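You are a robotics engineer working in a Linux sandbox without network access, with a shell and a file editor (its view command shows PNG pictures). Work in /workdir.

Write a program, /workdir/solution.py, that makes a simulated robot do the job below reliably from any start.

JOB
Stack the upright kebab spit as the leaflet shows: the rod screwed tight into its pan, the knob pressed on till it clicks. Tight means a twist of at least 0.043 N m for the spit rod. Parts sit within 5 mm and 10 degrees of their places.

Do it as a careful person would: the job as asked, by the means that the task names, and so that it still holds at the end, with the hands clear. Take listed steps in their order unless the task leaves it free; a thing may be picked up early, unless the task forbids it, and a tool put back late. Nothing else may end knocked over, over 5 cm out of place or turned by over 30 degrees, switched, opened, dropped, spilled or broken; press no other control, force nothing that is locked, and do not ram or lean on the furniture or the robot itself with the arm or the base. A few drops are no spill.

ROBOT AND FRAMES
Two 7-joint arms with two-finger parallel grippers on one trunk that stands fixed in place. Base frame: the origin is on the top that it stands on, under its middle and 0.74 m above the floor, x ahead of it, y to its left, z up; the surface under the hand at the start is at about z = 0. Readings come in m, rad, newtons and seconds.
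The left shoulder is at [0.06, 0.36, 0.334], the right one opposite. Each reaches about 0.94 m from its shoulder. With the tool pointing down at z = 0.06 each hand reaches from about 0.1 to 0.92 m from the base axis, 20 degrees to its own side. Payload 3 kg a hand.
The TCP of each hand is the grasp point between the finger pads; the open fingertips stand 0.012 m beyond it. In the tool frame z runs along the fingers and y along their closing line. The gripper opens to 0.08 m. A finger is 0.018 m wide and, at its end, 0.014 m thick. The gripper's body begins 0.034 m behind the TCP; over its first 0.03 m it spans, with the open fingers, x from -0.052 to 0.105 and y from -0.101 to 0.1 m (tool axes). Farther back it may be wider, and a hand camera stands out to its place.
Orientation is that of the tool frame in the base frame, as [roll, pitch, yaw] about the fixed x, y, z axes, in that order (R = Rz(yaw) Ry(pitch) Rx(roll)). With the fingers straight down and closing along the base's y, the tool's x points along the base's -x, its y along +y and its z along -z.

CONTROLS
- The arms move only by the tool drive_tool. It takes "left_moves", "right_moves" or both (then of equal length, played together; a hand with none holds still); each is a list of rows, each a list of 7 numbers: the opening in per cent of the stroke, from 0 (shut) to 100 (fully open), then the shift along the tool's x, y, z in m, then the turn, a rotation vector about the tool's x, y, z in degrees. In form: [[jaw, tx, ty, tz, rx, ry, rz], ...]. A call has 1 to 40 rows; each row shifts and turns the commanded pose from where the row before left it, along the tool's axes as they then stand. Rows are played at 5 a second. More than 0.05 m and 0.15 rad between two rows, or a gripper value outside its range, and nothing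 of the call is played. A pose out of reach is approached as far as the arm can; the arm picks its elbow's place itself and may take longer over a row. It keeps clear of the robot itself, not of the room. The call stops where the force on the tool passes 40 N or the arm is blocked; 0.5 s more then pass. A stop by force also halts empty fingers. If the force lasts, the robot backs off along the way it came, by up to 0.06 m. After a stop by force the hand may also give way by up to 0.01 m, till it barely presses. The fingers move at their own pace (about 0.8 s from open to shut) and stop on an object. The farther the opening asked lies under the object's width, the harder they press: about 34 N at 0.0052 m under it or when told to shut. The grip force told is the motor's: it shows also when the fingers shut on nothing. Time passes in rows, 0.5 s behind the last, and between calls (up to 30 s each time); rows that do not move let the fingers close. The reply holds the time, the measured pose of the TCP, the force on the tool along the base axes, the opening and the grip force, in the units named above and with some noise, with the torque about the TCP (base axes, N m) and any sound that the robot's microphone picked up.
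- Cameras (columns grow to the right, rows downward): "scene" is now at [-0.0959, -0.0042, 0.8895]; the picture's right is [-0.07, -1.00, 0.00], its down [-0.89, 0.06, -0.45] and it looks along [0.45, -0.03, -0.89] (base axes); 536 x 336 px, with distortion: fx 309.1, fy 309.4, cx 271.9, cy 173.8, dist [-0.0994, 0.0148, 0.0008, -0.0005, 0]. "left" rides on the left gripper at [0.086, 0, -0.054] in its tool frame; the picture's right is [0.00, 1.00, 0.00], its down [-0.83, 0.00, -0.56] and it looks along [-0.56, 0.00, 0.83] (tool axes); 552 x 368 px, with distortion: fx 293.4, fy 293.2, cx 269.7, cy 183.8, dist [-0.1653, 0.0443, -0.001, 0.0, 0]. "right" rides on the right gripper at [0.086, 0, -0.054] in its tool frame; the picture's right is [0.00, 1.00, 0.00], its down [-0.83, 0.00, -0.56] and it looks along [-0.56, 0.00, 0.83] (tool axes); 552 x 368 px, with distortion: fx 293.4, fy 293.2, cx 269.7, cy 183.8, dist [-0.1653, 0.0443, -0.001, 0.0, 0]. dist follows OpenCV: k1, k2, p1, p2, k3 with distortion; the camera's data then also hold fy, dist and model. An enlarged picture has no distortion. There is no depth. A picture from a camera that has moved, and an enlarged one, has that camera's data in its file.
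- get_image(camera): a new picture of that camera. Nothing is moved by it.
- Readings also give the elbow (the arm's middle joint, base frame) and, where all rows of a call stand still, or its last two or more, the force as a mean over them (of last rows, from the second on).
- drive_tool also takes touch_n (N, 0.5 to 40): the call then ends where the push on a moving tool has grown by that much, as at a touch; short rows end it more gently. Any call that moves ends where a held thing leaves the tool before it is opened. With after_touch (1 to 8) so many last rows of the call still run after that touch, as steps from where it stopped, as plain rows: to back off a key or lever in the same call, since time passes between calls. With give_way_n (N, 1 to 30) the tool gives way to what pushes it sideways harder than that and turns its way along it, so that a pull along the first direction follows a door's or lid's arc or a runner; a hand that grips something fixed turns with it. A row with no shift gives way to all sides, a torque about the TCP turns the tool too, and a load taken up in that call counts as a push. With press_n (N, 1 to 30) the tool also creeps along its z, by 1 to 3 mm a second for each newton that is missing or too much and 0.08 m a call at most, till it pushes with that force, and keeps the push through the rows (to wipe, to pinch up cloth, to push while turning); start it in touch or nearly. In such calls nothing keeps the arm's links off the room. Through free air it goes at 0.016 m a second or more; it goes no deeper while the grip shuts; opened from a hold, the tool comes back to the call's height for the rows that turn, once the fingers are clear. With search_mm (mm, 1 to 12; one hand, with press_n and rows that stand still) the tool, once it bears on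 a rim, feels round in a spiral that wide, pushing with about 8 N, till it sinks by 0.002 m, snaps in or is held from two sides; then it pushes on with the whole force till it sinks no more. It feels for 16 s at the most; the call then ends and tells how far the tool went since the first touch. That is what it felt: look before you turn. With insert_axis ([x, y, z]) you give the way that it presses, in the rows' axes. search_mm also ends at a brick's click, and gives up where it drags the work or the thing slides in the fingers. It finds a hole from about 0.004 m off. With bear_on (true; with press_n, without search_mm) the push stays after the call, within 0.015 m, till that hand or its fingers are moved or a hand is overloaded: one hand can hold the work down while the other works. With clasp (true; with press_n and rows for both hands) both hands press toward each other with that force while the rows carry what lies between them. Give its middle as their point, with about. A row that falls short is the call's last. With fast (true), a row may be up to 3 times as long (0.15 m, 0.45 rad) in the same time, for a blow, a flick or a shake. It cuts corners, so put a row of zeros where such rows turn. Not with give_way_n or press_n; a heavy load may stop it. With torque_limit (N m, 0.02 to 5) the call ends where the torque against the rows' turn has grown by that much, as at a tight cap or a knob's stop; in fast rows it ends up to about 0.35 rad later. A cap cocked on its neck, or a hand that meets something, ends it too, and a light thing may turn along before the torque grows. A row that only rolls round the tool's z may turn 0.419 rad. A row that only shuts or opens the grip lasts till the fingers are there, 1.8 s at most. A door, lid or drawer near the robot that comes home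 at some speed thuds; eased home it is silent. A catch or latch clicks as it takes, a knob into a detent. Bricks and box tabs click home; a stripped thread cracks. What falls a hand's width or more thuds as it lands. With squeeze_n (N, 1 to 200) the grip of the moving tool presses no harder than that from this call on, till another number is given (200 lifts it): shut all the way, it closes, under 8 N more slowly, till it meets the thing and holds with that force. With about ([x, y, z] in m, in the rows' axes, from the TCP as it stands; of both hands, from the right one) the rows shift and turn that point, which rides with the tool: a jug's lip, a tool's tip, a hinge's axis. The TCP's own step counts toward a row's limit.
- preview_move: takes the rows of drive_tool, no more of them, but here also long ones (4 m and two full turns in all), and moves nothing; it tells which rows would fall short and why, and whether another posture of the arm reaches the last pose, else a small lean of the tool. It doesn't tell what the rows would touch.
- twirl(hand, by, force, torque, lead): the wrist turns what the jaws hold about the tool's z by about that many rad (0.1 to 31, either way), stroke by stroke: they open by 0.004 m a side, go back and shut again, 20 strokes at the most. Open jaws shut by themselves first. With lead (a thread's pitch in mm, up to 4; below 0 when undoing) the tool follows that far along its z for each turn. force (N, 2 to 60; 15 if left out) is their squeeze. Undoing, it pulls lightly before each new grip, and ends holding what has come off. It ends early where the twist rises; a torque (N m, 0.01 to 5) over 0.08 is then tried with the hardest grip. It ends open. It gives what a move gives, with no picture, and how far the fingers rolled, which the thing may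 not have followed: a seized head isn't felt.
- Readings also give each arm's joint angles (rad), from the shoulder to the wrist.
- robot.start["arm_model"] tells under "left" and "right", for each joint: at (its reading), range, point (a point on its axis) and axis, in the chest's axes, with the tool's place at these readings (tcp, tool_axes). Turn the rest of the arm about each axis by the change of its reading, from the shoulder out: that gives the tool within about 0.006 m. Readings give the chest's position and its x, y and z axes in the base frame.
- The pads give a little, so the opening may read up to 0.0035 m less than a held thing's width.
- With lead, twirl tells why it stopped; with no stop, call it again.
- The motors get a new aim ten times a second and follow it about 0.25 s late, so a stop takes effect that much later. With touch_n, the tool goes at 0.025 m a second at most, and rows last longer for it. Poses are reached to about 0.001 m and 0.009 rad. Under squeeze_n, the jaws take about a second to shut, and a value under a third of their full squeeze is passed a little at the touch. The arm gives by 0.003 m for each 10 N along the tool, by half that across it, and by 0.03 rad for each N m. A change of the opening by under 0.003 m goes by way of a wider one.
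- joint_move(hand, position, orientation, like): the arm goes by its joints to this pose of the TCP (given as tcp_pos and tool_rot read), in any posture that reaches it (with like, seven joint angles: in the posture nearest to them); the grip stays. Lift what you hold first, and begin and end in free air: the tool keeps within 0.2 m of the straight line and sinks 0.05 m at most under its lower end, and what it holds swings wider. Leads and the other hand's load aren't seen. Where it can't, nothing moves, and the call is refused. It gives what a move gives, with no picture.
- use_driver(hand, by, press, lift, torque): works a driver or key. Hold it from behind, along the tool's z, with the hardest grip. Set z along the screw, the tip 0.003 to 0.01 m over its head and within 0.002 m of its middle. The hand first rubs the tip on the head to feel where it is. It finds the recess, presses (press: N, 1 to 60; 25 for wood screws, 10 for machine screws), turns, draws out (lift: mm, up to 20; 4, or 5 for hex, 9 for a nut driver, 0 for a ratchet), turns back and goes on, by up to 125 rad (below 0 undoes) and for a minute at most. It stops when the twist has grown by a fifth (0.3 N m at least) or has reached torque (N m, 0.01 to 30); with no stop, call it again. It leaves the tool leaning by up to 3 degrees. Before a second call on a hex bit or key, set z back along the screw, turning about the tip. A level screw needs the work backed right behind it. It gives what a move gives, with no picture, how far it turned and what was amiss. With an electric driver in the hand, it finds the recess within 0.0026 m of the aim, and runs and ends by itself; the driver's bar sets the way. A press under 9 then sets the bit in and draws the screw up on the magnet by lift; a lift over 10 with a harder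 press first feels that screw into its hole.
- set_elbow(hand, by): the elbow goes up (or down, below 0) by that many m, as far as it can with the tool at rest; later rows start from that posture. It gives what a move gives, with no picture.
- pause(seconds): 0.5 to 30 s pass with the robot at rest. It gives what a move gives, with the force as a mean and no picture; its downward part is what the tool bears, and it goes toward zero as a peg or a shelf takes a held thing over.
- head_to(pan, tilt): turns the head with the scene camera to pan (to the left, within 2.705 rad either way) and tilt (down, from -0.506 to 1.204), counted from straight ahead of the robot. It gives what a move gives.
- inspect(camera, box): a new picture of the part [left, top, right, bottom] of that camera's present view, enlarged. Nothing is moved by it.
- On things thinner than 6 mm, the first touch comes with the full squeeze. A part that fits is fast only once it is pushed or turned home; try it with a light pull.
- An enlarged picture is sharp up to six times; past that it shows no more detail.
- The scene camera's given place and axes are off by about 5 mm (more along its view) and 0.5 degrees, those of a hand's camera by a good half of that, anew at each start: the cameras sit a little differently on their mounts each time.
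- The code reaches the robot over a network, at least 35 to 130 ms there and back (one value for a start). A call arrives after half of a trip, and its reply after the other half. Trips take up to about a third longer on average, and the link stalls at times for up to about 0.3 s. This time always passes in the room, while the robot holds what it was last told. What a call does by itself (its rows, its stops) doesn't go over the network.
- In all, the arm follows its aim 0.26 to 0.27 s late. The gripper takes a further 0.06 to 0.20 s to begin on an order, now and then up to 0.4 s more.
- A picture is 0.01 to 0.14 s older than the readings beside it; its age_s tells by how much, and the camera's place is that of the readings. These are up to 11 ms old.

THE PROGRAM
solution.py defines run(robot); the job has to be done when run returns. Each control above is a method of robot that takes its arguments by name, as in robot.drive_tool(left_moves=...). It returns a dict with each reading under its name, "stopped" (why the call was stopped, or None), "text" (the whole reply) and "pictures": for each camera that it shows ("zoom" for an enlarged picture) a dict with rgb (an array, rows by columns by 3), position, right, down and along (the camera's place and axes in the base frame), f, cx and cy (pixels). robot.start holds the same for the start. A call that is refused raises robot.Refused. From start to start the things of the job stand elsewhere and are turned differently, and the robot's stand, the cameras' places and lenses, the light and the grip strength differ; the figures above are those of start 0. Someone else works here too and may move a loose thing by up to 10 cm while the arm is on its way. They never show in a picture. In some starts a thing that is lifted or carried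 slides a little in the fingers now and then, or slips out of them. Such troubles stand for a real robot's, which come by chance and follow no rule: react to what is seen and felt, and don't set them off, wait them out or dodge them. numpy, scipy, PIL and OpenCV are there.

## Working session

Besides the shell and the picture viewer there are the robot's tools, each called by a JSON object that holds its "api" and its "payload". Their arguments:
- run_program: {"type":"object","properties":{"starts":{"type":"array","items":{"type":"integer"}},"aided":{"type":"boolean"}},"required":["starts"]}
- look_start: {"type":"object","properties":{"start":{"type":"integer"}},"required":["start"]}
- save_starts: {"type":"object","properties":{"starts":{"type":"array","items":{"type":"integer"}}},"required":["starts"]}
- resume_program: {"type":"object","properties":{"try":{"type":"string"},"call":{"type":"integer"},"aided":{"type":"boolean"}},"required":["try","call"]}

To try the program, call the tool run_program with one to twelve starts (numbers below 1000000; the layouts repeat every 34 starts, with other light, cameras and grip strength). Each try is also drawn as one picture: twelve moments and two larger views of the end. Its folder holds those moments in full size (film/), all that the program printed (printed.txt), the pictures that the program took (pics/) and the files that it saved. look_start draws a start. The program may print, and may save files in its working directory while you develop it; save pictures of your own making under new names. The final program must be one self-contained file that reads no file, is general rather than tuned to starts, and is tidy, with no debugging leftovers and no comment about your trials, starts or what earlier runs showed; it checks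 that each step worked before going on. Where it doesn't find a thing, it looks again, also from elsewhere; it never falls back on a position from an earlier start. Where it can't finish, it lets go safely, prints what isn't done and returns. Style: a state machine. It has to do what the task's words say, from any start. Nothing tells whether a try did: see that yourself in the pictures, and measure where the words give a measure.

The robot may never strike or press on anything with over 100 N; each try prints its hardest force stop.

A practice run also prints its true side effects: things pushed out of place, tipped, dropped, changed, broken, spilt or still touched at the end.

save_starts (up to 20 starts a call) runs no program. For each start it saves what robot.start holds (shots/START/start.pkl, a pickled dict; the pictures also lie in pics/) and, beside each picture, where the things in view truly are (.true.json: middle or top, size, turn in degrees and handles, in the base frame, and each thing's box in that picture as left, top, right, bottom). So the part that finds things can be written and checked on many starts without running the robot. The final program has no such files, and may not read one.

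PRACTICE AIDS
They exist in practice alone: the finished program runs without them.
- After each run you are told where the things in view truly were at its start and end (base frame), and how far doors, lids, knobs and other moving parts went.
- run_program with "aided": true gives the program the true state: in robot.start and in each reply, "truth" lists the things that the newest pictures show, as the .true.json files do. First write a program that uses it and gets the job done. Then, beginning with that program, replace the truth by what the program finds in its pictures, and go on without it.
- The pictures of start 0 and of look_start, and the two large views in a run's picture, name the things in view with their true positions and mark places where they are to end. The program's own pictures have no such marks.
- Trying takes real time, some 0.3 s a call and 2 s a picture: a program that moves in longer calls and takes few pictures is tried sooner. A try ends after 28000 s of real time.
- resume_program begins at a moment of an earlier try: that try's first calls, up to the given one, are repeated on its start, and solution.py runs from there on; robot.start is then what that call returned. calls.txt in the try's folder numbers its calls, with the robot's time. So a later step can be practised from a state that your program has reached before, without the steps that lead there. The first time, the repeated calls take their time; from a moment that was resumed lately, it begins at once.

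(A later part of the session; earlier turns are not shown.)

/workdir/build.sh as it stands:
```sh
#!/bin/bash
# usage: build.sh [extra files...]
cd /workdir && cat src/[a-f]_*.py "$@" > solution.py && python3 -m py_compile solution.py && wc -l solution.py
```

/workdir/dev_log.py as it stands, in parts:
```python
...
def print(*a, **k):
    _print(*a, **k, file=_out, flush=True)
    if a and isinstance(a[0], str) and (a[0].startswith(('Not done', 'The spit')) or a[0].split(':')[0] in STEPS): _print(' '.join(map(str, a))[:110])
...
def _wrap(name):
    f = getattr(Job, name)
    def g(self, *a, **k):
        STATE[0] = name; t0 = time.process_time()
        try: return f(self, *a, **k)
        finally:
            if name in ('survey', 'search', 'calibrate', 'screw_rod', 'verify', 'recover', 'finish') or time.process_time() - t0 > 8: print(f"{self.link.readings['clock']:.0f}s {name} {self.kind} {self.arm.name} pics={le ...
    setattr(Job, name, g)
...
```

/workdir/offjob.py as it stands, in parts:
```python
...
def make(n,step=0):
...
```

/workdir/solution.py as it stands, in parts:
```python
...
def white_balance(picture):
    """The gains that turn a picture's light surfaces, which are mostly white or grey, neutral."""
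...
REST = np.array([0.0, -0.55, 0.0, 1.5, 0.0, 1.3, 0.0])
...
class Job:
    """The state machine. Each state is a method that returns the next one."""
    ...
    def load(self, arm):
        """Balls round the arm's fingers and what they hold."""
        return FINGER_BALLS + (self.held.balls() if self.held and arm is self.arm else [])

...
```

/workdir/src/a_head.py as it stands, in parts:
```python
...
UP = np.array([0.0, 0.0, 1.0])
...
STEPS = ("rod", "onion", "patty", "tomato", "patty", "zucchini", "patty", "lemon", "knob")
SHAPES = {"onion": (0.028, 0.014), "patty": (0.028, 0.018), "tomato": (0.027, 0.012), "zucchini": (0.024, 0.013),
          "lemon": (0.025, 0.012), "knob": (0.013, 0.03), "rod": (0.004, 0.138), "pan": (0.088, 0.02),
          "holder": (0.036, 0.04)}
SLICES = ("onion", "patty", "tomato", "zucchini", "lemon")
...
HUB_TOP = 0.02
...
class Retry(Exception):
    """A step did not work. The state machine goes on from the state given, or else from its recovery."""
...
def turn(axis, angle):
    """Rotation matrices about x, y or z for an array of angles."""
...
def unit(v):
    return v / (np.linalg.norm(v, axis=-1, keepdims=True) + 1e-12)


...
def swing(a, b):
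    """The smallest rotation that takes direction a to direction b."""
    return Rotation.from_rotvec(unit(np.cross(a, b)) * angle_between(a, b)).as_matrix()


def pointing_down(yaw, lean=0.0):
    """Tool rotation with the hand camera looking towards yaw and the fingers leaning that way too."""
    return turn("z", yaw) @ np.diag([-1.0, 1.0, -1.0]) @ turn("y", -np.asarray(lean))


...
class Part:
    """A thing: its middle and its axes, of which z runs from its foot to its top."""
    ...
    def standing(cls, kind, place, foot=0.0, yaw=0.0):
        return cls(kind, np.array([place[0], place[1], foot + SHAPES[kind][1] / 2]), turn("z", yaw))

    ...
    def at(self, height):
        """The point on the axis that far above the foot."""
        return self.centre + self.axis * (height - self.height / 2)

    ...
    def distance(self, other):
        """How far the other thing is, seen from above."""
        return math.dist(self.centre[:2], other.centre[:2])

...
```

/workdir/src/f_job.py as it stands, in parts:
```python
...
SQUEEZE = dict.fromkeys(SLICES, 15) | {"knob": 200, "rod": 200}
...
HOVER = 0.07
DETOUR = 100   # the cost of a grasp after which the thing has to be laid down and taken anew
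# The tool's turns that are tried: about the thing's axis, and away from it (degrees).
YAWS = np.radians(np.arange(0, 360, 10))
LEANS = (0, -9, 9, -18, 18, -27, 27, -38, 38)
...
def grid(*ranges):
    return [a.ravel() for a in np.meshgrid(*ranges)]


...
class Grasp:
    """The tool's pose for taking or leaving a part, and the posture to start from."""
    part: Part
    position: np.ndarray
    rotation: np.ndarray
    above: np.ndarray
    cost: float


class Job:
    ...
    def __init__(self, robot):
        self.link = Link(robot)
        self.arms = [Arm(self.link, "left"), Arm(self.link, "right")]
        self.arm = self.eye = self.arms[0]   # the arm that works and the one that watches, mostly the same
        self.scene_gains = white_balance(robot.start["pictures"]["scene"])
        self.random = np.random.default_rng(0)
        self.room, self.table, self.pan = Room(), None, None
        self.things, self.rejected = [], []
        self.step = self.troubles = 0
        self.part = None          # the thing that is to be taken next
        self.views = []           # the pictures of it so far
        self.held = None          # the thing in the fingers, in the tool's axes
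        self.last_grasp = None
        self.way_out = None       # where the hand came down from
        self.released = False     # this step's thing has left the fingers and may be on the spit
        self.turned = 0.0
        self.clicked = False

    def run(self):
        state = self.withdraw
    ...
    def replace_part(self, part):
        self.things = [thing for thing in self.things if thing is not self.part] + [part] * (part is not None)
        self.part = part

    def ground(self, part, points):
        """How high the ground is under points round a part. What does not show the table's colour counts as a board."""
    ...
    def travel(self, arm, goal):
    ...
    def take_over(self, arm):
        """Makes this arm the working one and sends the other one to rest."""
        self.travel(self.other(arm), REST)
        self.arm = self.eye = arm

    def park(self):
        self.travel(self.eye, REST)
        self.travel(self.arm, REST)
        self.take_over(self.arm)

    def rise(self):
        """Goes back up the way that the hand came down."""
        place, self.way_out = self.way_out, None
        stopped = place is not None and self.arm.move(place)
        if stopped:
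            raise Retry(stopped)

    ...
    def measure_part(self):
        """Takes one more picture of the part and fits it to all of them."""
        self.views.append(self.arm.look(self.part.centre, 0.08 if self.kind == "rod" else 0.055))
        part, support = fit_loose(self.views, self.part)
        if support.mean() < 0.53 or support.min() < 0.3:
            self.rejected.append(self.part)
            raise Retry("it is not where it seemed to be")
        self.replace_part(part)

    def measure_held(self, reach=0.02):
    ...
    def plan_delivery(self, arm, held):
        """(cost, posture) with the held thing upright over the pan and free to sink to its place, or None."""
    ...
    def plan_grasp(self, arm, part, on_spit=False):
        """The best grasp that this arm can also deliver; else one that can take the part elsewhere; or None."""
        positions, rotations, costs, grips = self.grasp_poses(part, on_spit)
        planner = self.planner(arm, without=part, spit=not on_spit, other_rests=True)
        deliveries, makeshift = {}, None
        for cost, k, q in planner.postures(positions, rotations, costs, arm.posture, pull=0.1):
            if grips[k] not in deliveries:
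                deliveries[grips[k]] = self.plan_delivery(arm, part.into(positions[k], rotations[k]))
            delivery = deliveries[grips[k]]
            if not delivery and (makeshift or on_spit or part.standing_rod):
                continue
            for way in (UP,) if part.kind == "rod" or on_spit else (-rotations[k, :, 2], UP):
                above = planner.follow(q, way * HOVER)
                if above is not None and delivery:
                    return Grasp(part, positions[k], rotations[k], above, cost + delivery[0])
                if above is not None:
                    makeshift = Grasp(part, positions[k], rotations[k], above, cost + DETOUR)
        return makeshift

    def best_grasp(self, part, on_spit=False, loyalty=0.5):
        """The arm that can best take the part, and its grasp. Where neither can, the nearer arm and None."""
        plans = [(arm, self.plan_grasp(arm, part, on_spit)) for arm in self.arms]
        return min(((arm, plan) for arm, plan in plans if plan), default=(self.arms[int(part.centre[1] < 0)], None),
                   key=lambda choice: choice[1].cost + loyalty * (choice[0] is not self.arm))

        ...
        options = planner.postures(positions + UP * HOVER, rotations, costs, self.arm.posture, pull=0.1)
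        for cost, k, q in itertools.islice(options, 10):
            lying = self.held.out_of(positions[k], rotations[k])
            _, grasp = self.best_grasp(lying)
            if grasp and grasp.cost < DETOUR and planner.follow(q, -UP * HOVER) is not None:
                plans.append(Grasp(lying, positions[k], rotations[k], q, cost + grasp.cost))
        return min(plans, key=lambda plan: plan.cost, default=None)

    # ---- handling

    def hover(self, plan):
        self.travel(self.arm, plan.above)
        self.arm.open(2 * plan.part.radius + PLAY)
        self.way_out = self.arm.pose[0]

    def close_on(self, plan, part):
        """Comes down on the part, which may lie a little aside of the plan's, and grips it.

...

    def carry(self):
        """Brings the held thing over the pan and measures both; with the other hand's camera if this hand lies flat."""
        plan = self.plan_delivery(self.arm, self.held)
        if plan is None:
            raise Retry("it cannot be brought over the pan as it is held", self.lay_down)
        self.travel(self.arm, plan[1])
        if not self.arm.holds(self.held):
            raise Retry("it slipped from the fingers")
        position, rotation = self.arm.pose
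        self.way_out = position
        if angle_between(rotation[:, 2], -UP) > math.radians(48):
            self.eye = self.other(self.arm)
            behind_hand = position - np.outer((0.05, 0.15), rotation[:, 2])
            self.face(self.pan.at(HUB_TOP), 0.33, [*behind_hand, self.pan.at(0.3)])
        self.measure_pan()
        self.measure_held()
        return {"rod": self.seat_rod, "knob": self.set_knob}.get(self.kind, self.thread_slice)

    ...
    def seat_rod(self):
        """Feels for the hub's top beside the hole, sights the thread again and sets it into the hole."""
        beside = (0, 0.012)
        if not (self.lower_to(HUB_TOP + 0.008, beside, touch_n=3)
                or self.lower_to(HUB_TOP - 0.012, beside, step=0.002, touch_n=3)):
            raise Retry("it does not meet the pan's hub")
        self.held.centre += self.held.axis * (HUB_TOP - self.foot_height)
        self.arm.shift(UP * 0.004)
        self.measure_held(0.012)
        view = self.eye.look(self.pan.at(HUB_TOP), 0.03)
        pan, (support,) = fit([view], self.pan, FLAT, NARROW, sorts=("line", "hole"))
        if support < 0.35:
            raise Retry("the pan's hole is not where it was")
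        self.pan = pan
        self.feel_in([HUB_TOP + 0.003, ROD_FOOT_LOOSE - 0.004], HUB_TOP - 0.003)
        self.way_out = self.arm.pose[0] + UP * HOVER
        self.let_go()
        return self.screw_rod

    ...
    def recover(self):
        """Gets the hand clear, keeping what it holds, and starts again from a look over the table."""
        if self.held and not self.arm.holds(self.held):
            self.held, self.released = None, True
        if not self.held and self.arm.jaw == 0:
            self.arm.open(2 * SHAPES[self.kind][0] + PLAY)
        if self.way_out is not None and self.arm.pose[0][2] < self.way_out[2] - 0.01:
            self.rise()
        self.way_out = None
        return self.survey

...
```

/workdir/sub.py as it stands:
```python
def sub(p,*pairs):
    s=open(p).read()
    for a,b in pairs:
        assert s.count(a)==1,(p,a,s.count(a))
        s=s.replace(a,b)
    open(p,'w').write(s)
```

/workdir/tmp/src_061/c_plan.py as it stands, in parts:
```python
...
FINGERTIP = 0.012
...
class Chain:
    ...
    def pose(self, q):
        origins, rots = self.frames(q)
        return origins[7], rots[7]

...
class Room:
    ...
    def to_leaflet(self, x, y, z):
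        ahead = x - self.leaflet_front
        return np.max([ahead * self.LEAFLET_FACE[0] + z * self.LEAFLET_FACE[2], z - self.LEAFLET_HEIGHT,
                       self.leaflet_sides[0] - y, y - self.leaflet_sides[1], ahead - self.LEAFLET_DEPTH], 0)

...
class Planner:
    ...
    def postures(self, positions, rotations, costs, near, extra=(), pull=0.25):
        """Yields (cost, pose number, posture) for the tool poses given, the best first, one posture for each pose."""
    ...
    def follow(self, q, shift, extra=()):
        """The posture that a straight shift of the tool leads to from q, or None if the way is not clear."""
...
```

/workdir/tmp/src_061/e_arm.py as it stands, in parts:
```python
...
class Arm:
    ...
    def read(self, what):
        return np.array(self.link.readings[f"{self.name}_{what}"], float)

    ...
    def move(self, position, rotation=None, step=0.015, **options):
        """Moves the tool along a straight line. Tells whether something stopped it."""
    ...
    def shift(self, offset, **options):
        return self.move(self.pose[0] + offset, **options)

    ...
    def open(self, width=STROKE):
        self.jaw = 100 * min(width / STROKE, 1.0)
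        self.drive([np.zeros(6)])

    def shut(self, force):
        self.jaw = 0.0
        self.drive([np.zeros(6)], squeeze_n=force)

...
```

```bash
cd /workdir && cp -r src tmp/src_062 && cat offjob.py && python3 - <<'E'
from sub import sub
sub('src/f_job.py',
("""DETOUR = 100   # the cost""","""PUSH = 0.045   # a thing that no hand can take is pushed this far aside
DETOUR = 100   # the cost"""),
('''    """The tool's pose for taking or leaving a part, and the posture to start from."""''',
 '''    """The tool's pose for taking, leaving or pushing a part, and the posture to start from."""'''),
("""    # ---- handling
""",'''    def plan_push(self, arm, heading):
        """The pose from which this arm's fingertips can push the part that way, with the part as pushed; or None."""
        part, way = self.part, turn("z", heading)[:, 0]
        behind = part.centre - way * (0.022 + max(part.radius, abs(way @ part.axis) * part.height / 2))
        behind[2] = self.ground(part, behind[None])[0]
        yaws, leans = grid(heading + YAWS[::9], np.radians(LEANS))
        rotations = pointing_down(yaws, leans)
        positions = behind + np.outer(0.002 + 0.009 * np.abs(np.sin(leans)), UP) - FINGERTIP * rotations[..., 2]
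        costs = 5 * np.abs(leans) + self.random.uniform(0, 5) + 2 * DETOUR * (behind[2] > part.centre[2])
        planner = self.planner(arm, without=part, other_rests=True)
        for cost, k, q in planner.postures(positions, rotations, costs, arm.posture, pull=0.1):
            above = planner.follow(q, -rotations[k, :, 2] * HOVER)
            if above is not None and planner.follow(q, way * PUSH) is not None:
                pushed = Part(part.kind, part.centre + way * PUSH, part.frame)
                _, grasp = self.best_grasp(pushed)
                return Grasp(pushed, positions[k], rotations[k], above, cost + (grasp.cost if grasp else 2 * DETOUR))
        return None

    # ---- handling
'''),
("""            self.rejected.append(self.part)
            raise Retry("neither hand can take it")
""","""            raise Retry("neither hand can take it", self.push_aside)
"""),
("""    def carry(self):
""",'''    def push_aside(self):
        """Pushes the part with the shut fingertips to where there is more room for a hand."""
        plans = [(arm, self.plan_push(arm, self.part.heading + yaw))
                 for arm in self.arms for yaw in YAWS[::9 if self.part.fallen else 3]]
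        arm, plan = min(plans, key=lambda choice: choice[1].cost if choice[1] else np.inf)
        if plan is None:
            self.rejected.append(self.part)
            raise Retry("neither hand can push it aside")
        self.take_over(arm)
        self.hover(plan)
        arm.shut(SQUEEZE[self.kind])
        if arm.move(plan.position, plan.rotation, step=0.002, touch_n=3):
            arm.shift(UP * 0.002)
        start = arm.pose[0]
        arm.shift(plan.part.centre - self.part.centre, step=0.003, touch_n=5)
        arm.move(start, touch_n=5)
        self.rise()
        return self.recover

    def carry(self):
'''),
("""        self.held.centre += self.held.axis * (HUB_TOP - self.foot_height)
        self.arm.shift(UP * 0.004)
        self.measure_held(0.012)
""","""        slid = self.foot_height - HUB_TOP
        self.held.centre -= self.held.axis * slid
        self.arm.shift(UP * 0.004)
        self.measure_held(0.012 + 0.6 * abs(slid))
"""),
('''        """Gets the hand clear, keeping what it holds, and starts again from a look over the table."""''',
 '''        """Gets the hand clear and looks over the table again. A held thing first gets a second try without that."""'''),
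("""        self.way_out = None
        return self.survey
""","""        self.way_out = None
        self.second_try = bool(self.held) and not self.second_try
        return self.carry if self.second_try else self.survey
"""),
("""        self.clicked = False

    def run""","""        self.clicked = self.second_try = False

    def run"""))
E
cat src/[a-f]_*.py > tmp/cand.py; awk 'length>120' tmp/cand.py
```

```text
exec(open('/workdir/ds.py').read())
class Fake:
    class Refused(Exception): pass
    def __init__(s,n): s.start=pickle.load(open(f'/workdir/shots/{n}/start.pkl','rb'))
def make(n,step=0):
    job=Job(Fake(n)); T=json.load(open(sorted(glob.glob(f'/workdir/shots/{n}/pics/*scene*.true.json'))[0]))['things']
    T=LAY.get(n,T) if isinstance(LAY.get(n),list) else T
    lf=[t for t in T if 'leaflet' in t['name']]
    if lf:
        x,y,_=lf[0]['centre']; job.room=Room(y+.572,.71,x-.105,(y-.218,y+.218))
    for t in T:
        k=NAMES.get(t['name'])
        if not k: continue
        p=Part(k,np.array(t['centre']),np.eye(3))
        if k=='pan': job.pan=p
        else: job.things.append(p)
    for a in job.arms: job.link.readings[f'{a.name}_joint angles']=REST
    job.step=step
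    return job
```

```bash
cd /workdir && python3 - <<'E'
from sub import sub
sub('src/f_job.py',
("""        plan = self.plan_delivery(self.arm, self.held)
        if plan is None:
""","""        self.take_over(self.arm)
        plan = self.plan_delivery(self.arm, self.held)
        if plan is None:
"""))
E
head -5 ds.py; nproc; cat > t83.py <<'E'
"""random co-worker moves: how often is there no grasp, and does a push help"""
import os; os.environ['OMP_NUM_THREADS']='1'; os.environ['OPENBLAS_NUM_THREADS']='1'
exec(open('/workdir/offjob.py').read())
import time, multiprocessing as mp
def one(seed):
    r=np.random.default_rng(seed); n=1020+int(r.integers(0,32))
    try: job=make(n,1)
    except Exception as e: return None
    c=[t for t in job.things if t.kind in SLICES+('knob',)]
    p=c[r.integers(len(c))]; job.step=STEPS.index(p.kind)
    a=r.uniform(0,6.28); d=r.uniform(.04,.1); q=Part.standing(p.kind,p.centre[:2]+d*np.array([np.cos(a),np.sin(a)]))
    x,y=q.centre[:2]
    if job.pan is None or any(q.distance(o)<q.radius+o.radius+.01 for o in job.things+[job.pan] if o is not p): return None
    if math.hypot(x,y)<.06+q.radius or math.hypot(x-.06,abs(y)-.36)<.09+q.radius or x<.02 or y>job.room.side_wall-q.radius-.01 or job.room.to_leaflet(x,y,0)<q.radius+.01: return None
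    job.part=p; job.replace_part(q)
    arm,g=job.best_grasp(q)
    if g: return 'ok' if g.cost<DETOUR else 'makeshift'
    out=f'{n} {q.kind} {q.centre[:2].round(3)} leaf={job.room.to_leaflet(x,y,0):.3f} wall={job.room.side_wall-y:.3f}'
    for i in range(3):
        t=time.time()
        plans=[job.plan_push(arm,job.part.heading+yaw) for arm in job.arms for yaw in YAWS[::3]]
        plans=[p for p in plans if p]
        if not plans: return out+' NO PUSH'
        b=min(plans,key=lambda p:p.cost); out+=f' -> {b.part.centre[:2].round(3)} n={len(plans)} c={b.cost:.0f} {time.time()-t:.0f}s'
        if b.cost<DETOUR: break
        job.replace_part(b.part)
    return out
with mp.get_context('fork').Pool(os.cpu_count()) as pool: R=[r for r in pool.map(one,range(900)) if r]
print(len(R),R.count('ok'),R.count('makeshift'))
for r in R:
    if r not in('ok','makeshift'): print(r)
E
timeout 570 python3 t83.py 2>&1 | tail -40
```

```text
import pickle,glob,sys,json,time
for f in sorted(glob.glob('/workdir/src/[a-f]_*.py')): exec(compile(open(f).read(),f,'exec'))
from mont import mont
np.set_printoptions(precision=4,suppress=True,linewidth=180)
NAMES = {'spit drip pan': 'pan', 'onion slice': 'onion', 'kefta patty': 'patty', 'tomato slice': 'tomato', 'zucchini slice': 'zucchini','lemon slice': 'lemon', 'spit rod': 'rod', 'spit knob': 'knob', 'rod holder': 'holder'}
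2
684 677 0
1025 onion [ 0.101 -0.246] leaf=0.323 wall=0.853 NO PUSH
1032 onion [ 0.086 -0.024] leaf=0.382 wall=0.686 NO PUSH
1048 zucchini [ 0.125 -0.252] leaf=0.352 wall=0.788 NO PUSH
1050 zucchini [ 0.07  -0.052] leaf=0.349 wall=0.634 NO PUSH
1032 zucchini [ 0.642 -0.204] leaf=0.076 wall=0.866 NO PUSH
1030 zucchini [ 0.168 -0.399] leaf=0.306 wall=0.931 NO PUSH
1031 tomato [ 0.118 -0.249] leaf=0.355 wall=0.864 NO PUSH
```

```bash
cd /workdir; cat > t84.py <<'E'
"""random fallen rods/knobs: how often is there no grasp, and does a push help"""
import os; os.environ['OMP_NUM_THREADS']='1'; os.environ['OPENBLAS_NUM_THREADS']='1'
exec(open('/workdir/offjob.py').read())
import time, multiprocessing as mp
KIND=sys.argv[1]
def one(seed):
    r=np.random.default_rng(seed); n=1020+int(r.integers(0,32))
    job=make(n,STEPS.index(KIND))
    if job.pan is None: return None
    job.things=[t for t in job.things if t.kind!=KIND and (KIND=='rod' or t.kind=='holder')]
    yaw=r.uniform(0,6.28)
    q=Part(KIND,np.array([r.uniform(.12,.52),r.uniform(-.3,.5),SHAPES[KIND][0]]),turn('z',yaw)@turn('y',np.pi/2))
    for h in np.linspace(0,q.height,8):
        x,y,_=q.at(h)
        if any(math.dist((x,y),o.centre[:2])<o.radius+q.radius for o in job.things+[job.pan]): return None
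        if math.hypot(x,y)<.06 or math.hypot(x-.06,abs(y)-.36)<.09 or y>job.room.side_wall-q.radius or job.room.to_leaflet(x,y,0)<q.radius: return None
    job.replace_part(q)
    arm,g=job.best_grasp(q)
    if g: return 'ok' if g.cost<DETOUR else 'makeshift'
    x,y,_=q.centre
    out=f'{n} {q.centre[:2].round(2)} yaw={math.degrees(yaw):.0f} leaf={job.room.to_leaflet(x,y,0):.2f} wall={job.room.side_wall-y:.2f}'
    for i in range(3):
        t=time.time()
        plans=[job.plan_push(arm,job.part.heading+yaw) for arm in job.arms for yaw in YAWS[::9]]
        plans=[p for p in plans if p]
        if not plans: return out+' NO PUSH'
        b=min(plans,key=lambda p:p.cost); out+=f' -> {b.part.centre[:2].round(2)} n={len(plans)} c={b.cost:.0f} {time.time()-t:.0f}s'
        if b.cost<2*DETOUR: break
        job.replace_part(b.part)
    return out
with mp.get_context('fork').Pool(os.cpu_count()) as pool: R=[r for r in pool.map(one,range(int(sys.argv[2])),4) if r]
print(len(R),R.count('ok'),R.count('makeshift'))
for r in R:
    if r not in('ok','makeshift'): print(r)
E
time timeout 570 python3 t84.py rod 400 2>&1 | tail -30
```

```text
204 130 50
1035 [0.18 0.46] yaw=342 leaf=0.30 wall=0.17 -> [0.13 0.47] n=1 c=409 0s -> [0.09 0.49] n=1 c=210 0s NO PUSH
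1023 [0.49 0.46] yaw=165 leaf=0.25 wall=0.11 -> [0.48 0.41] n=4 c=31 1s
1025 [0.15 0.26] yaw=238 leaf=0.28 wall=0.34 NO PUSH
1041 [0.17 0.36] yaw=276 leaf=0.26 wall=0.17 NO PUSH
1025 [0.14 0.49] yaw=10 leaf=0.29 wall=0.11 NO PUSH
1050 [0.32 0.48] yaw=203 leaf=0.25 wall=0.10 -> [0.28 0.46] n=1 c=204 0s -> [0.3  0.42] n=3 c=135 1s
1037 [0.19 0.39] yaw=81 leaf=0.28 wall=0.14 NO PUSH
1029 [0.15 0.48] yaw=339 leaf=0.33 wall=0.25 -> [0.1 0.5] n=1 c=208 0s NO PUSH
1036 [0.24 0.43] yaw=75 leaf=0.24 wall=0.15 -> [0.28 0.42] n=3 c=128 1s
1020 [0.38 0.47] yaw=39 leaf=0.29 wall=0.06 NO PUSH
1036 [ 0.47 -0.13] yaw=97 leaf=0.04 wall=0.71 -> [ 0.42 -0.14] n=8 c=19 1s
1038 [0.43 0.45] yaw=208 leaf=0.28 wall=0.08 NO PUSH
1023 [0.16 0.02] yaw=285 leaf=0.32 wall=0.54 -> [ 0.17 -0.02] n=7 c=17 2s
1037 [ 0.45 -0.15] yaw=82 leaf=0.06 wall=0.68 -> [ 0.4  -0.14] n=8 c=22 2s
1020 [0.14 0.42] yaw=152 leaf=0.33 wall=0.11 NO PUSH
1039 [0.49 0.49] yaw=186 leaf=0.34 wall=0.01 NO PUSH
1027 [ 0.13 -0.27] yaw=287 leaf=0.34 wall=0.77 NO PUSH
1040 [0.24 0.38] yaw=22 leaf=0.22 wall=0.15 NO PUSH
1027 [0.36 0.44] yaw=7 leaf=0.29 wall=0.06 -> [0.32 0.43] n=1 c=208 0s NO PUSH
1046 [0.18 0.39] yaw=108 leaf=0.30 wall=0.14 NO PUSH
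1027 [0.47 0.44] yaw=190 leaf=0.29 wall=0.06 -> [0.51 0.45] n=1 c=207 0s -> [0.56 0.46] n=1 c=209 0s -> [0.6  0.47] n=1 c=207 0s
1044 [0.23 0.47] yaw=202 leaf=0.24 wall=0.12 -> [0.18 0.45] n=1 c=207 0s NO PUSH
1037 [0.39 0.45] yaw=9 leaf=0.27 wall=0.09 -> [0.34 0.44] n=1 c=208 0s -> [0.3  0.43] n=1 c=206 0s NO PUSH
1041 [ 0.44 -0.2 ] yaw=102 leaf=0.02 wall=0.74 -> [ 0.4  -0.21] n=8 c=23 1s
real	1m0.603s
user	1m49.742s
sys	0m8.716s
```

```bash
cd /workdir && python3 - <<'E'
from sub import sub
sub('src/f_job.py',
("""        yaws, leans = grid(heading + YAWS[::9], np.radians(LEANS))
""","""        yaws, leans = grid(YAWS, np.radians(LEANS))
"""),
("""        costs = 5 * np.abs(leans) + self.random.uniform(0, 5) + 2 * DETOUR * (behind[2] > part.centre[2])
""","""        pushed = Part(part.kind, part.centre + way * PUSH, part.frame)
        costs = 5 * np.abs(leans) + 50 * pushed.distance(self.pan) + self.random.uniform(0, self.troubles)
"""),
("""        behind[2] = self.ground(part, behind[None])[0]
""","""        behind[2] = self.ground(part, behind[None])[0]
        if behind[2] > part.centre[2]:
            return None
"""),
("""                pushed = Part(part.kind, part.centre + way * PUSH, part.frame)
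                _, grasp""","""                _, grasp"""))
E
time timeout 570 python3 t84.py rod 400 2>&1 | tail -30 | cut -c1-150
```

```text
204 130 50
1035 [0.18 0.46] yaw=342 leaf=0.30 wall=0.17 NO PUSH
1023 [0.49 0.46] yaw=165 leaf=0.25 wall=0.11 -> [0.48 0.41] n=4 c=48 2s
1025 [0.15 0.26] yaw=238 leaf=0.28 wall=0.34 -> [0.17 0.3 ] n=1 c=221 1s NO PUSH
1041 [0.17 0.36] yaw=276 leaf=0.26 wall=0.17 NO PUSH
1025 [0.14 0.49] yaw=10 leaf=0.29 wall=0.11 NO PUSH
1050 [0.32 0.48] yaw=203 leaf=0.25 wall=0.10 -> [0.34 0.44] n=4 c=150 2s
1037 [0.19 0.39] yaw=81 leaf=0.28 wall=0.14 NO PUSH
1029 [0.15 0.48] yaw=339 leaf=0.33 wall=0.25 -> [0.19 0.47] n=2 c=38 1s
1036 [0.24 0.43] yaw=75 leaf=0.24 wall=0.15 -> [0.28 0.42] n=7 c=145 2s
1020 [0.38 0.47] yaw=39 leaf=0.29 wall=0.06 -> [0.41 0.5 ] n=2 c=232 1s NO PUSH
1036 [ 0.47 -0.13] yaw=97 leaf=0.04 wall=0.71 -> [ 0.42 -0.14] n=8 c=28 2s
1038 [0.43 0.45] yaw=208 leaf=0.28 wall=0.08 -> [0.45 0.41] n=2 c=44 1s
1023 [0.16 0.02] yaw=285 leaf=0.32 wall=0.54 -> [ 0.17 -0.02] n=8 c=19 2s
1037 [ 0.45 -0.15] yaw=82 leaf=0.06 wall=0.68 -> [ 0.4  -0.14] n=6 c=25 1s
1020 [0.14 0.42] yaw=152 leaf=0.33 wall=0.11 NO PUSH
1039 [0.49 0.49] yaw=186 leaf=0.34 wall=0.01 NO PUSH
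1027 [ 0.13 -0.27] yaw=287 leaf=0.34 wall=0.77 -> [ 0.15 -0.31] n=2 c=219 1s NO PUSH
1040 [0.24 0.38] yaw=22 leaf=0.22 wall=0.15 -> [0.2  0.37] n=2 c=224 1s -> [0.16 0.35] n=1 c=224 0s NO PUSH
1027 [0.36 0.44] yaw=7 leaf=0.29 wall=0.06 -> [0.32 0.43] n=1 c=228 0s -> [0.27 0.43] n=1 c=229 0s NO PUSH
1046 [0.18 0.39] yaw=108 leaf=0.30 wall=0.14 NO PUSH
1027 [0.47 0.44] yaw=190 leaf=0.29 wall=0.06 -> [0.51 0.45] n=1 c=230 0s -> [0.56 0.46] n=1 c=233 0s -> [0.6  0.47] n=1 c=234 0s
1044 [0.23 0.47] yaw=202 leaf=0.24 wall=0.12 -> [0.24 0.42] n=2 c=226 0s -> [0.26 0.38] n=2 c=222 1s -> [0.28 0.34] n=3 c=136 1s
1037 [0.39 0.45] yaw=9 leaf=0.27 wall=0.09 -> [0.39 0.4 ] n=4 c=224 1s -> [0.4  0.36] n=7 c=36 3s
1041 [ 0.44 -0.2 ] yaw=102 leaf=0.02 wall=0.74 -> [ 0.4  -0.21] n=6 c=35 2s
real	1m16.748s
user	2m19.164s
sys	0m10.420s
```

```bash
cd /workdir; python3 - <<'E'
import pickle, numpy as np, json
s=pickle.load(open('shots/0/start.pkl','rb'))
m=json.dumps({k:{f:np.asarray(v[f]).tolist() for f in ('axis','point','range')} for k,v in s['arm_model'].items() if k in('left','right')})
open('dev_resume.py','w').write(f'''

class _Resumed:
    def __init__(self, robot):
        self.robot = robot
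        self.start = dict(robot.pause(seconds=0.5))
        self.start['pictures'] = {{c: robot.get_image(camera=c)['pictures'][c] for c in ('scene', 'left', 'right')}}
        self.start['arm_model'] = {m}
    def __getattr__(self, name): return getattr(self.robot, name)
def run(robot):
    job = JOB[0] = Job(_Resumed(robot))
    for arm, gains in zip(job.arms, GAINS): arm.lens.gains = np.array(gains, np.float32)
    job.last_grasp = Grasp(Part.standing('rod', (.268, .286), .006), np.array([.268, .286, .118]), pointing_down(0.), REST, 0)
    job.run()
''')
import solution as S, cv2
g=[S.white_balance({'rgb':cv2.imread(f'runs/065_start2027/pics/000_{c}.png')[...,::-1]}).tolist() for c in('left','right')]
open('dev_resume.py','a').write(f'GAINS = {g}\n')
E
./build.sh dev_log.py dev_resume.py
```

```text
1813 solution.py
```

{"api": "resume_program", "payload": {"try": "065_start2027", "call": 76, "aided": true}}

```text
start 2027: the program ran to its end; ended at 801 s after 330 calls; force stops 0; side effects: none; picture: runs/067_start2027/film.png
truly, at the start (base frame, m): spit drip pan middle [0.2, -0.013, 0.01], turned -51.0 degrees; onion slice middle [0.197, -0.388, 0.011], turned 136.0 degrees; kefta patty middle [0.489, 0.312, 0.009], turned -27.0 degrees; tomato slice middle [0.232, -0.303, 0.014], turned -101.0 degrees; kefta patty middle [0.111, 0.204, 0.009], turned -165.0 degrees; zucchini slice middle [0.409, -0.094, 0.007], turned 18.0 degrees; kefta patty middle [0.418, 0.044, 0.009], turned -92.0 degrees; lemon slice middle [0.214, -0.188, 0.014], turned 44.0 degrees; spit rod middle [0.268, 0.286, 0.075], turned -89.0 degrees; spit knob middle [0.428, -0.283, 0.015], turned -12.0 degrees; leaflet middle [0.574, -0.036, 0.133], turned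 -91.0 degrees; rod holder middle [0.268, 0.286, 0.02], turned -89.0 degrees; meat board middle [0.32, 0.18, 0.004], turned -90.0 degrees
truly, at the end (base frame, m): spit drip pan middle [0.2, -0.012, 0.01], turned -51.0 degrees; onion slice middle [0.2, -0.011, 0.027], turned 51.0 degrees; kefta patty middle [0.201, -0.011, 0.073], turned -87.0 degrees; tomato slice middle [0.2, -0.012, 0.058], turned -70.0 degrees; kefta patty middle [0.2, -0.011, 0.104], turned -125.0 degrees; zucchini slice middle [0.2, -0.013, 0.088], turned -5.0 degrees; kefta patty middle [0.201, -0.012, 0.043], turned -111.0 degrees; lemon slice middle [0.201, -0.012, 0.119], turned 55.0 degrees; spit knob middle [0.2, -0.012, 0.145], turned -42.0 degrees; second left window handle middle [0.729, -0.465, 0.637], turned to 0.0 degrees (shut 0.0, open 90.0); second left window sash middle [0.803, -0.211, 0.775], turned to 0.0 degrees (shut 0.0, open 80.0); window sash middle [0.167, 0.653, 0.775], turned to 0.0 degrees (shut 0.0, open 80.0)
truly, parts that move: window sash turns from 0 (shut) to 80 (open) degrees: 0 at the start, 0 to 0 on the way, 0 at the end; second left window sash turns from 0 (shut) to 80 (open) degrees: 0 at the start, 0 to 0 on the way, 0 at the end; second left window handle turns from 0 (shut) to 90 (open) degrees: 0 at the start, 0 to 0 on the way, 0 at the end
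The spit is stacked.
```

```bash
cd /workdir && python3 brief.py 067 | cut -c1-170 | head -14; cat dev_slip.py dev_rod.py
```

```text
== 067_start2027
    fit_loose rod [ 0.3367 -0.0656 0.0031] tilt 90.0 s=[0.79 0.96] err [-0.3 0.4 -0.9] tilt 90
    fit_loose rod [ 0.337 -0.066 0.0043] tilt 90.8 s=[0.76 0.96 0.92] err [ 0. -0. 0.3] tilt 90
    HOVER rod left lean=27 cost=11.9 z=0.0110
    fit_loose rod [ 0.3383 -0.0644 0.0037] tilt 90.0 s=[0.76 0.94 0.92 0.95] err [ 1.3 1.6 -0.3] tilt 90
    [grasp] drive_tool t=205.6 p=[ 0.3215 -0.1002 0.0152] F=[ 0.7 -0.4 0.6] w=0.0237 stopped in row 15 (left hand): TOUCH []
    fit_held_rod d=[-3.7 2.2 -0.1] err [ 0.7 1.3 -1.9] tilt 1
    HOVER onion left lean=-15 cost=8.0 z=0.0178
    fit_held d=[1.1 0.1 4.8] tip=[-1.6 -0. ] s=[0.92] err [-0.3 0.4 0.8] tilt 1
   801s finish knob left pics=89 cpu=0.0
   rod:l27 R R rod:l0 oni:l-15 pat:l0 R tom:l0 R pat:l0 zuc:l0 pat:r-9 lem:l0 kno:l0 kno:l0


# ---- development: let things slip once, then see how the program recovers
SLIPS = dict.fromkeys(SLICES + ('knob',), 1); STOP_AFTER = None
_carry = Job.carry
def _slip(self):
    if not SLIPS.get(self.kind): return _carry(self)
    SLIPS[self.kind] -= 1
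    rng = np.random.default_rng(int(abs(self.pan.centre[0]) * 1e6) + self.step)
    arm = self.arm; plan = self.plan_delivery(arm, self.held)
    f = rng.uniform(0.1, 1); p0 = arm.pose[0]; p1 = arm.chain.pose(plan[1])[0]
    if f > .7: self.travel(arm, plan[1]); d = np.append(rng.normal(0, .04, 2), 0)
    else: d = (p1 - p0) * f; d = d * min(1, .25 / np.linalg.norm(d)); d[2] = max(d[2], 0)
    if self.planner(arm).follow(arm.posture, d, self.held.balls()) is not None: arm.shift(d)
    if self.kind in ('knob', 'rod'): arm.move(arm.pose[0], arm.pose[1] @ turn('y', .5 if self.kind == 'knob' else rng.choice([-.12, .12])))
    arm.open(2 * self.held.radius + .004); self.link.call('pause', seconds=1); arm.shut(15)
    print('SLIPPED', self.kind, arm.pose[0], 'pan', self.pan.centre)
    return _carry(self)
Job.carry = _slip
_next = Job.next_step
def _next_or_stop(self):
    return None if self.kind == STOP_AFTER else _next(self)
Job.next_step = _next_or_stop
SLIPS = {'rod': 1}; STOP_AFTER = 'rod'
```

```bash
cd /workdir && cat > dev_push.py <<'E'


# ---- development: topple the rod beside the leaflet or wall
_carry = Job.carry; ONCE = [1]
def _topple(self):
    if not ONCE: return _carry(self)
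    ONCE.pop(); arm = self.arm
    rng = np.random.default_rng(int(abs(self.pan.centre[0]) * 1e6)); wall = rng.random() < .4
    for i in range(60):
        wall = wall and i < 30; s = rng.choice([-1, 1])
        if wall: place, way = (.42 - s * .06, self.room.side_wall - rng.uniform(.07, .1)), np.array([s, 0, 0])
        else: place, way = (self.room.leaflet_front - rng.uniform(.03, .055), np.mean(self.room.leaflet_sides) + rng.uniform(-.18, .18) - s * .06), np.array([0, s, 0])
        if any(math.dist(np.add(place, way[:2] * d), t.centre[:2]) < t.radius + .008 for d in (0, .04, .08, .12, .14) for t in self.things + [self.pan]): continue
        rots = swing(UP, unit(UP + .3 * way)) @ pointing_down(YAWS) @ swing(self.held.axis, -UP)
        pos = np.append(place, .06) - rots @ self.held.at(0); pl = self.planner(arm)
        q = next((q for _, _, q in pl.postures(pos, rots, 9 * np.abs(rots[:, :, 1] @ way), arm.posture) if pl.follow(q, -UP * .056) is not None), None)
        if q is not None: break
    else: print('NOT STAGED'); return None
    self.travel(arm, q); arm.shift(-UP * .056, step=.004); arm.open(); arm.shift(UP * .056); arm.shut(15)
    print('SLIPPED', 'wall' if wall else 'leaflet', np.round(place, 3), way)
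    return _carry(self)
Job.carry = _topple
Job.next_step = lambda self: print('The spit rod is in')
_wrap('push_aside')
E
./build.sh dev_log.py dev_push.py
```

```text
1822 solution.py
```

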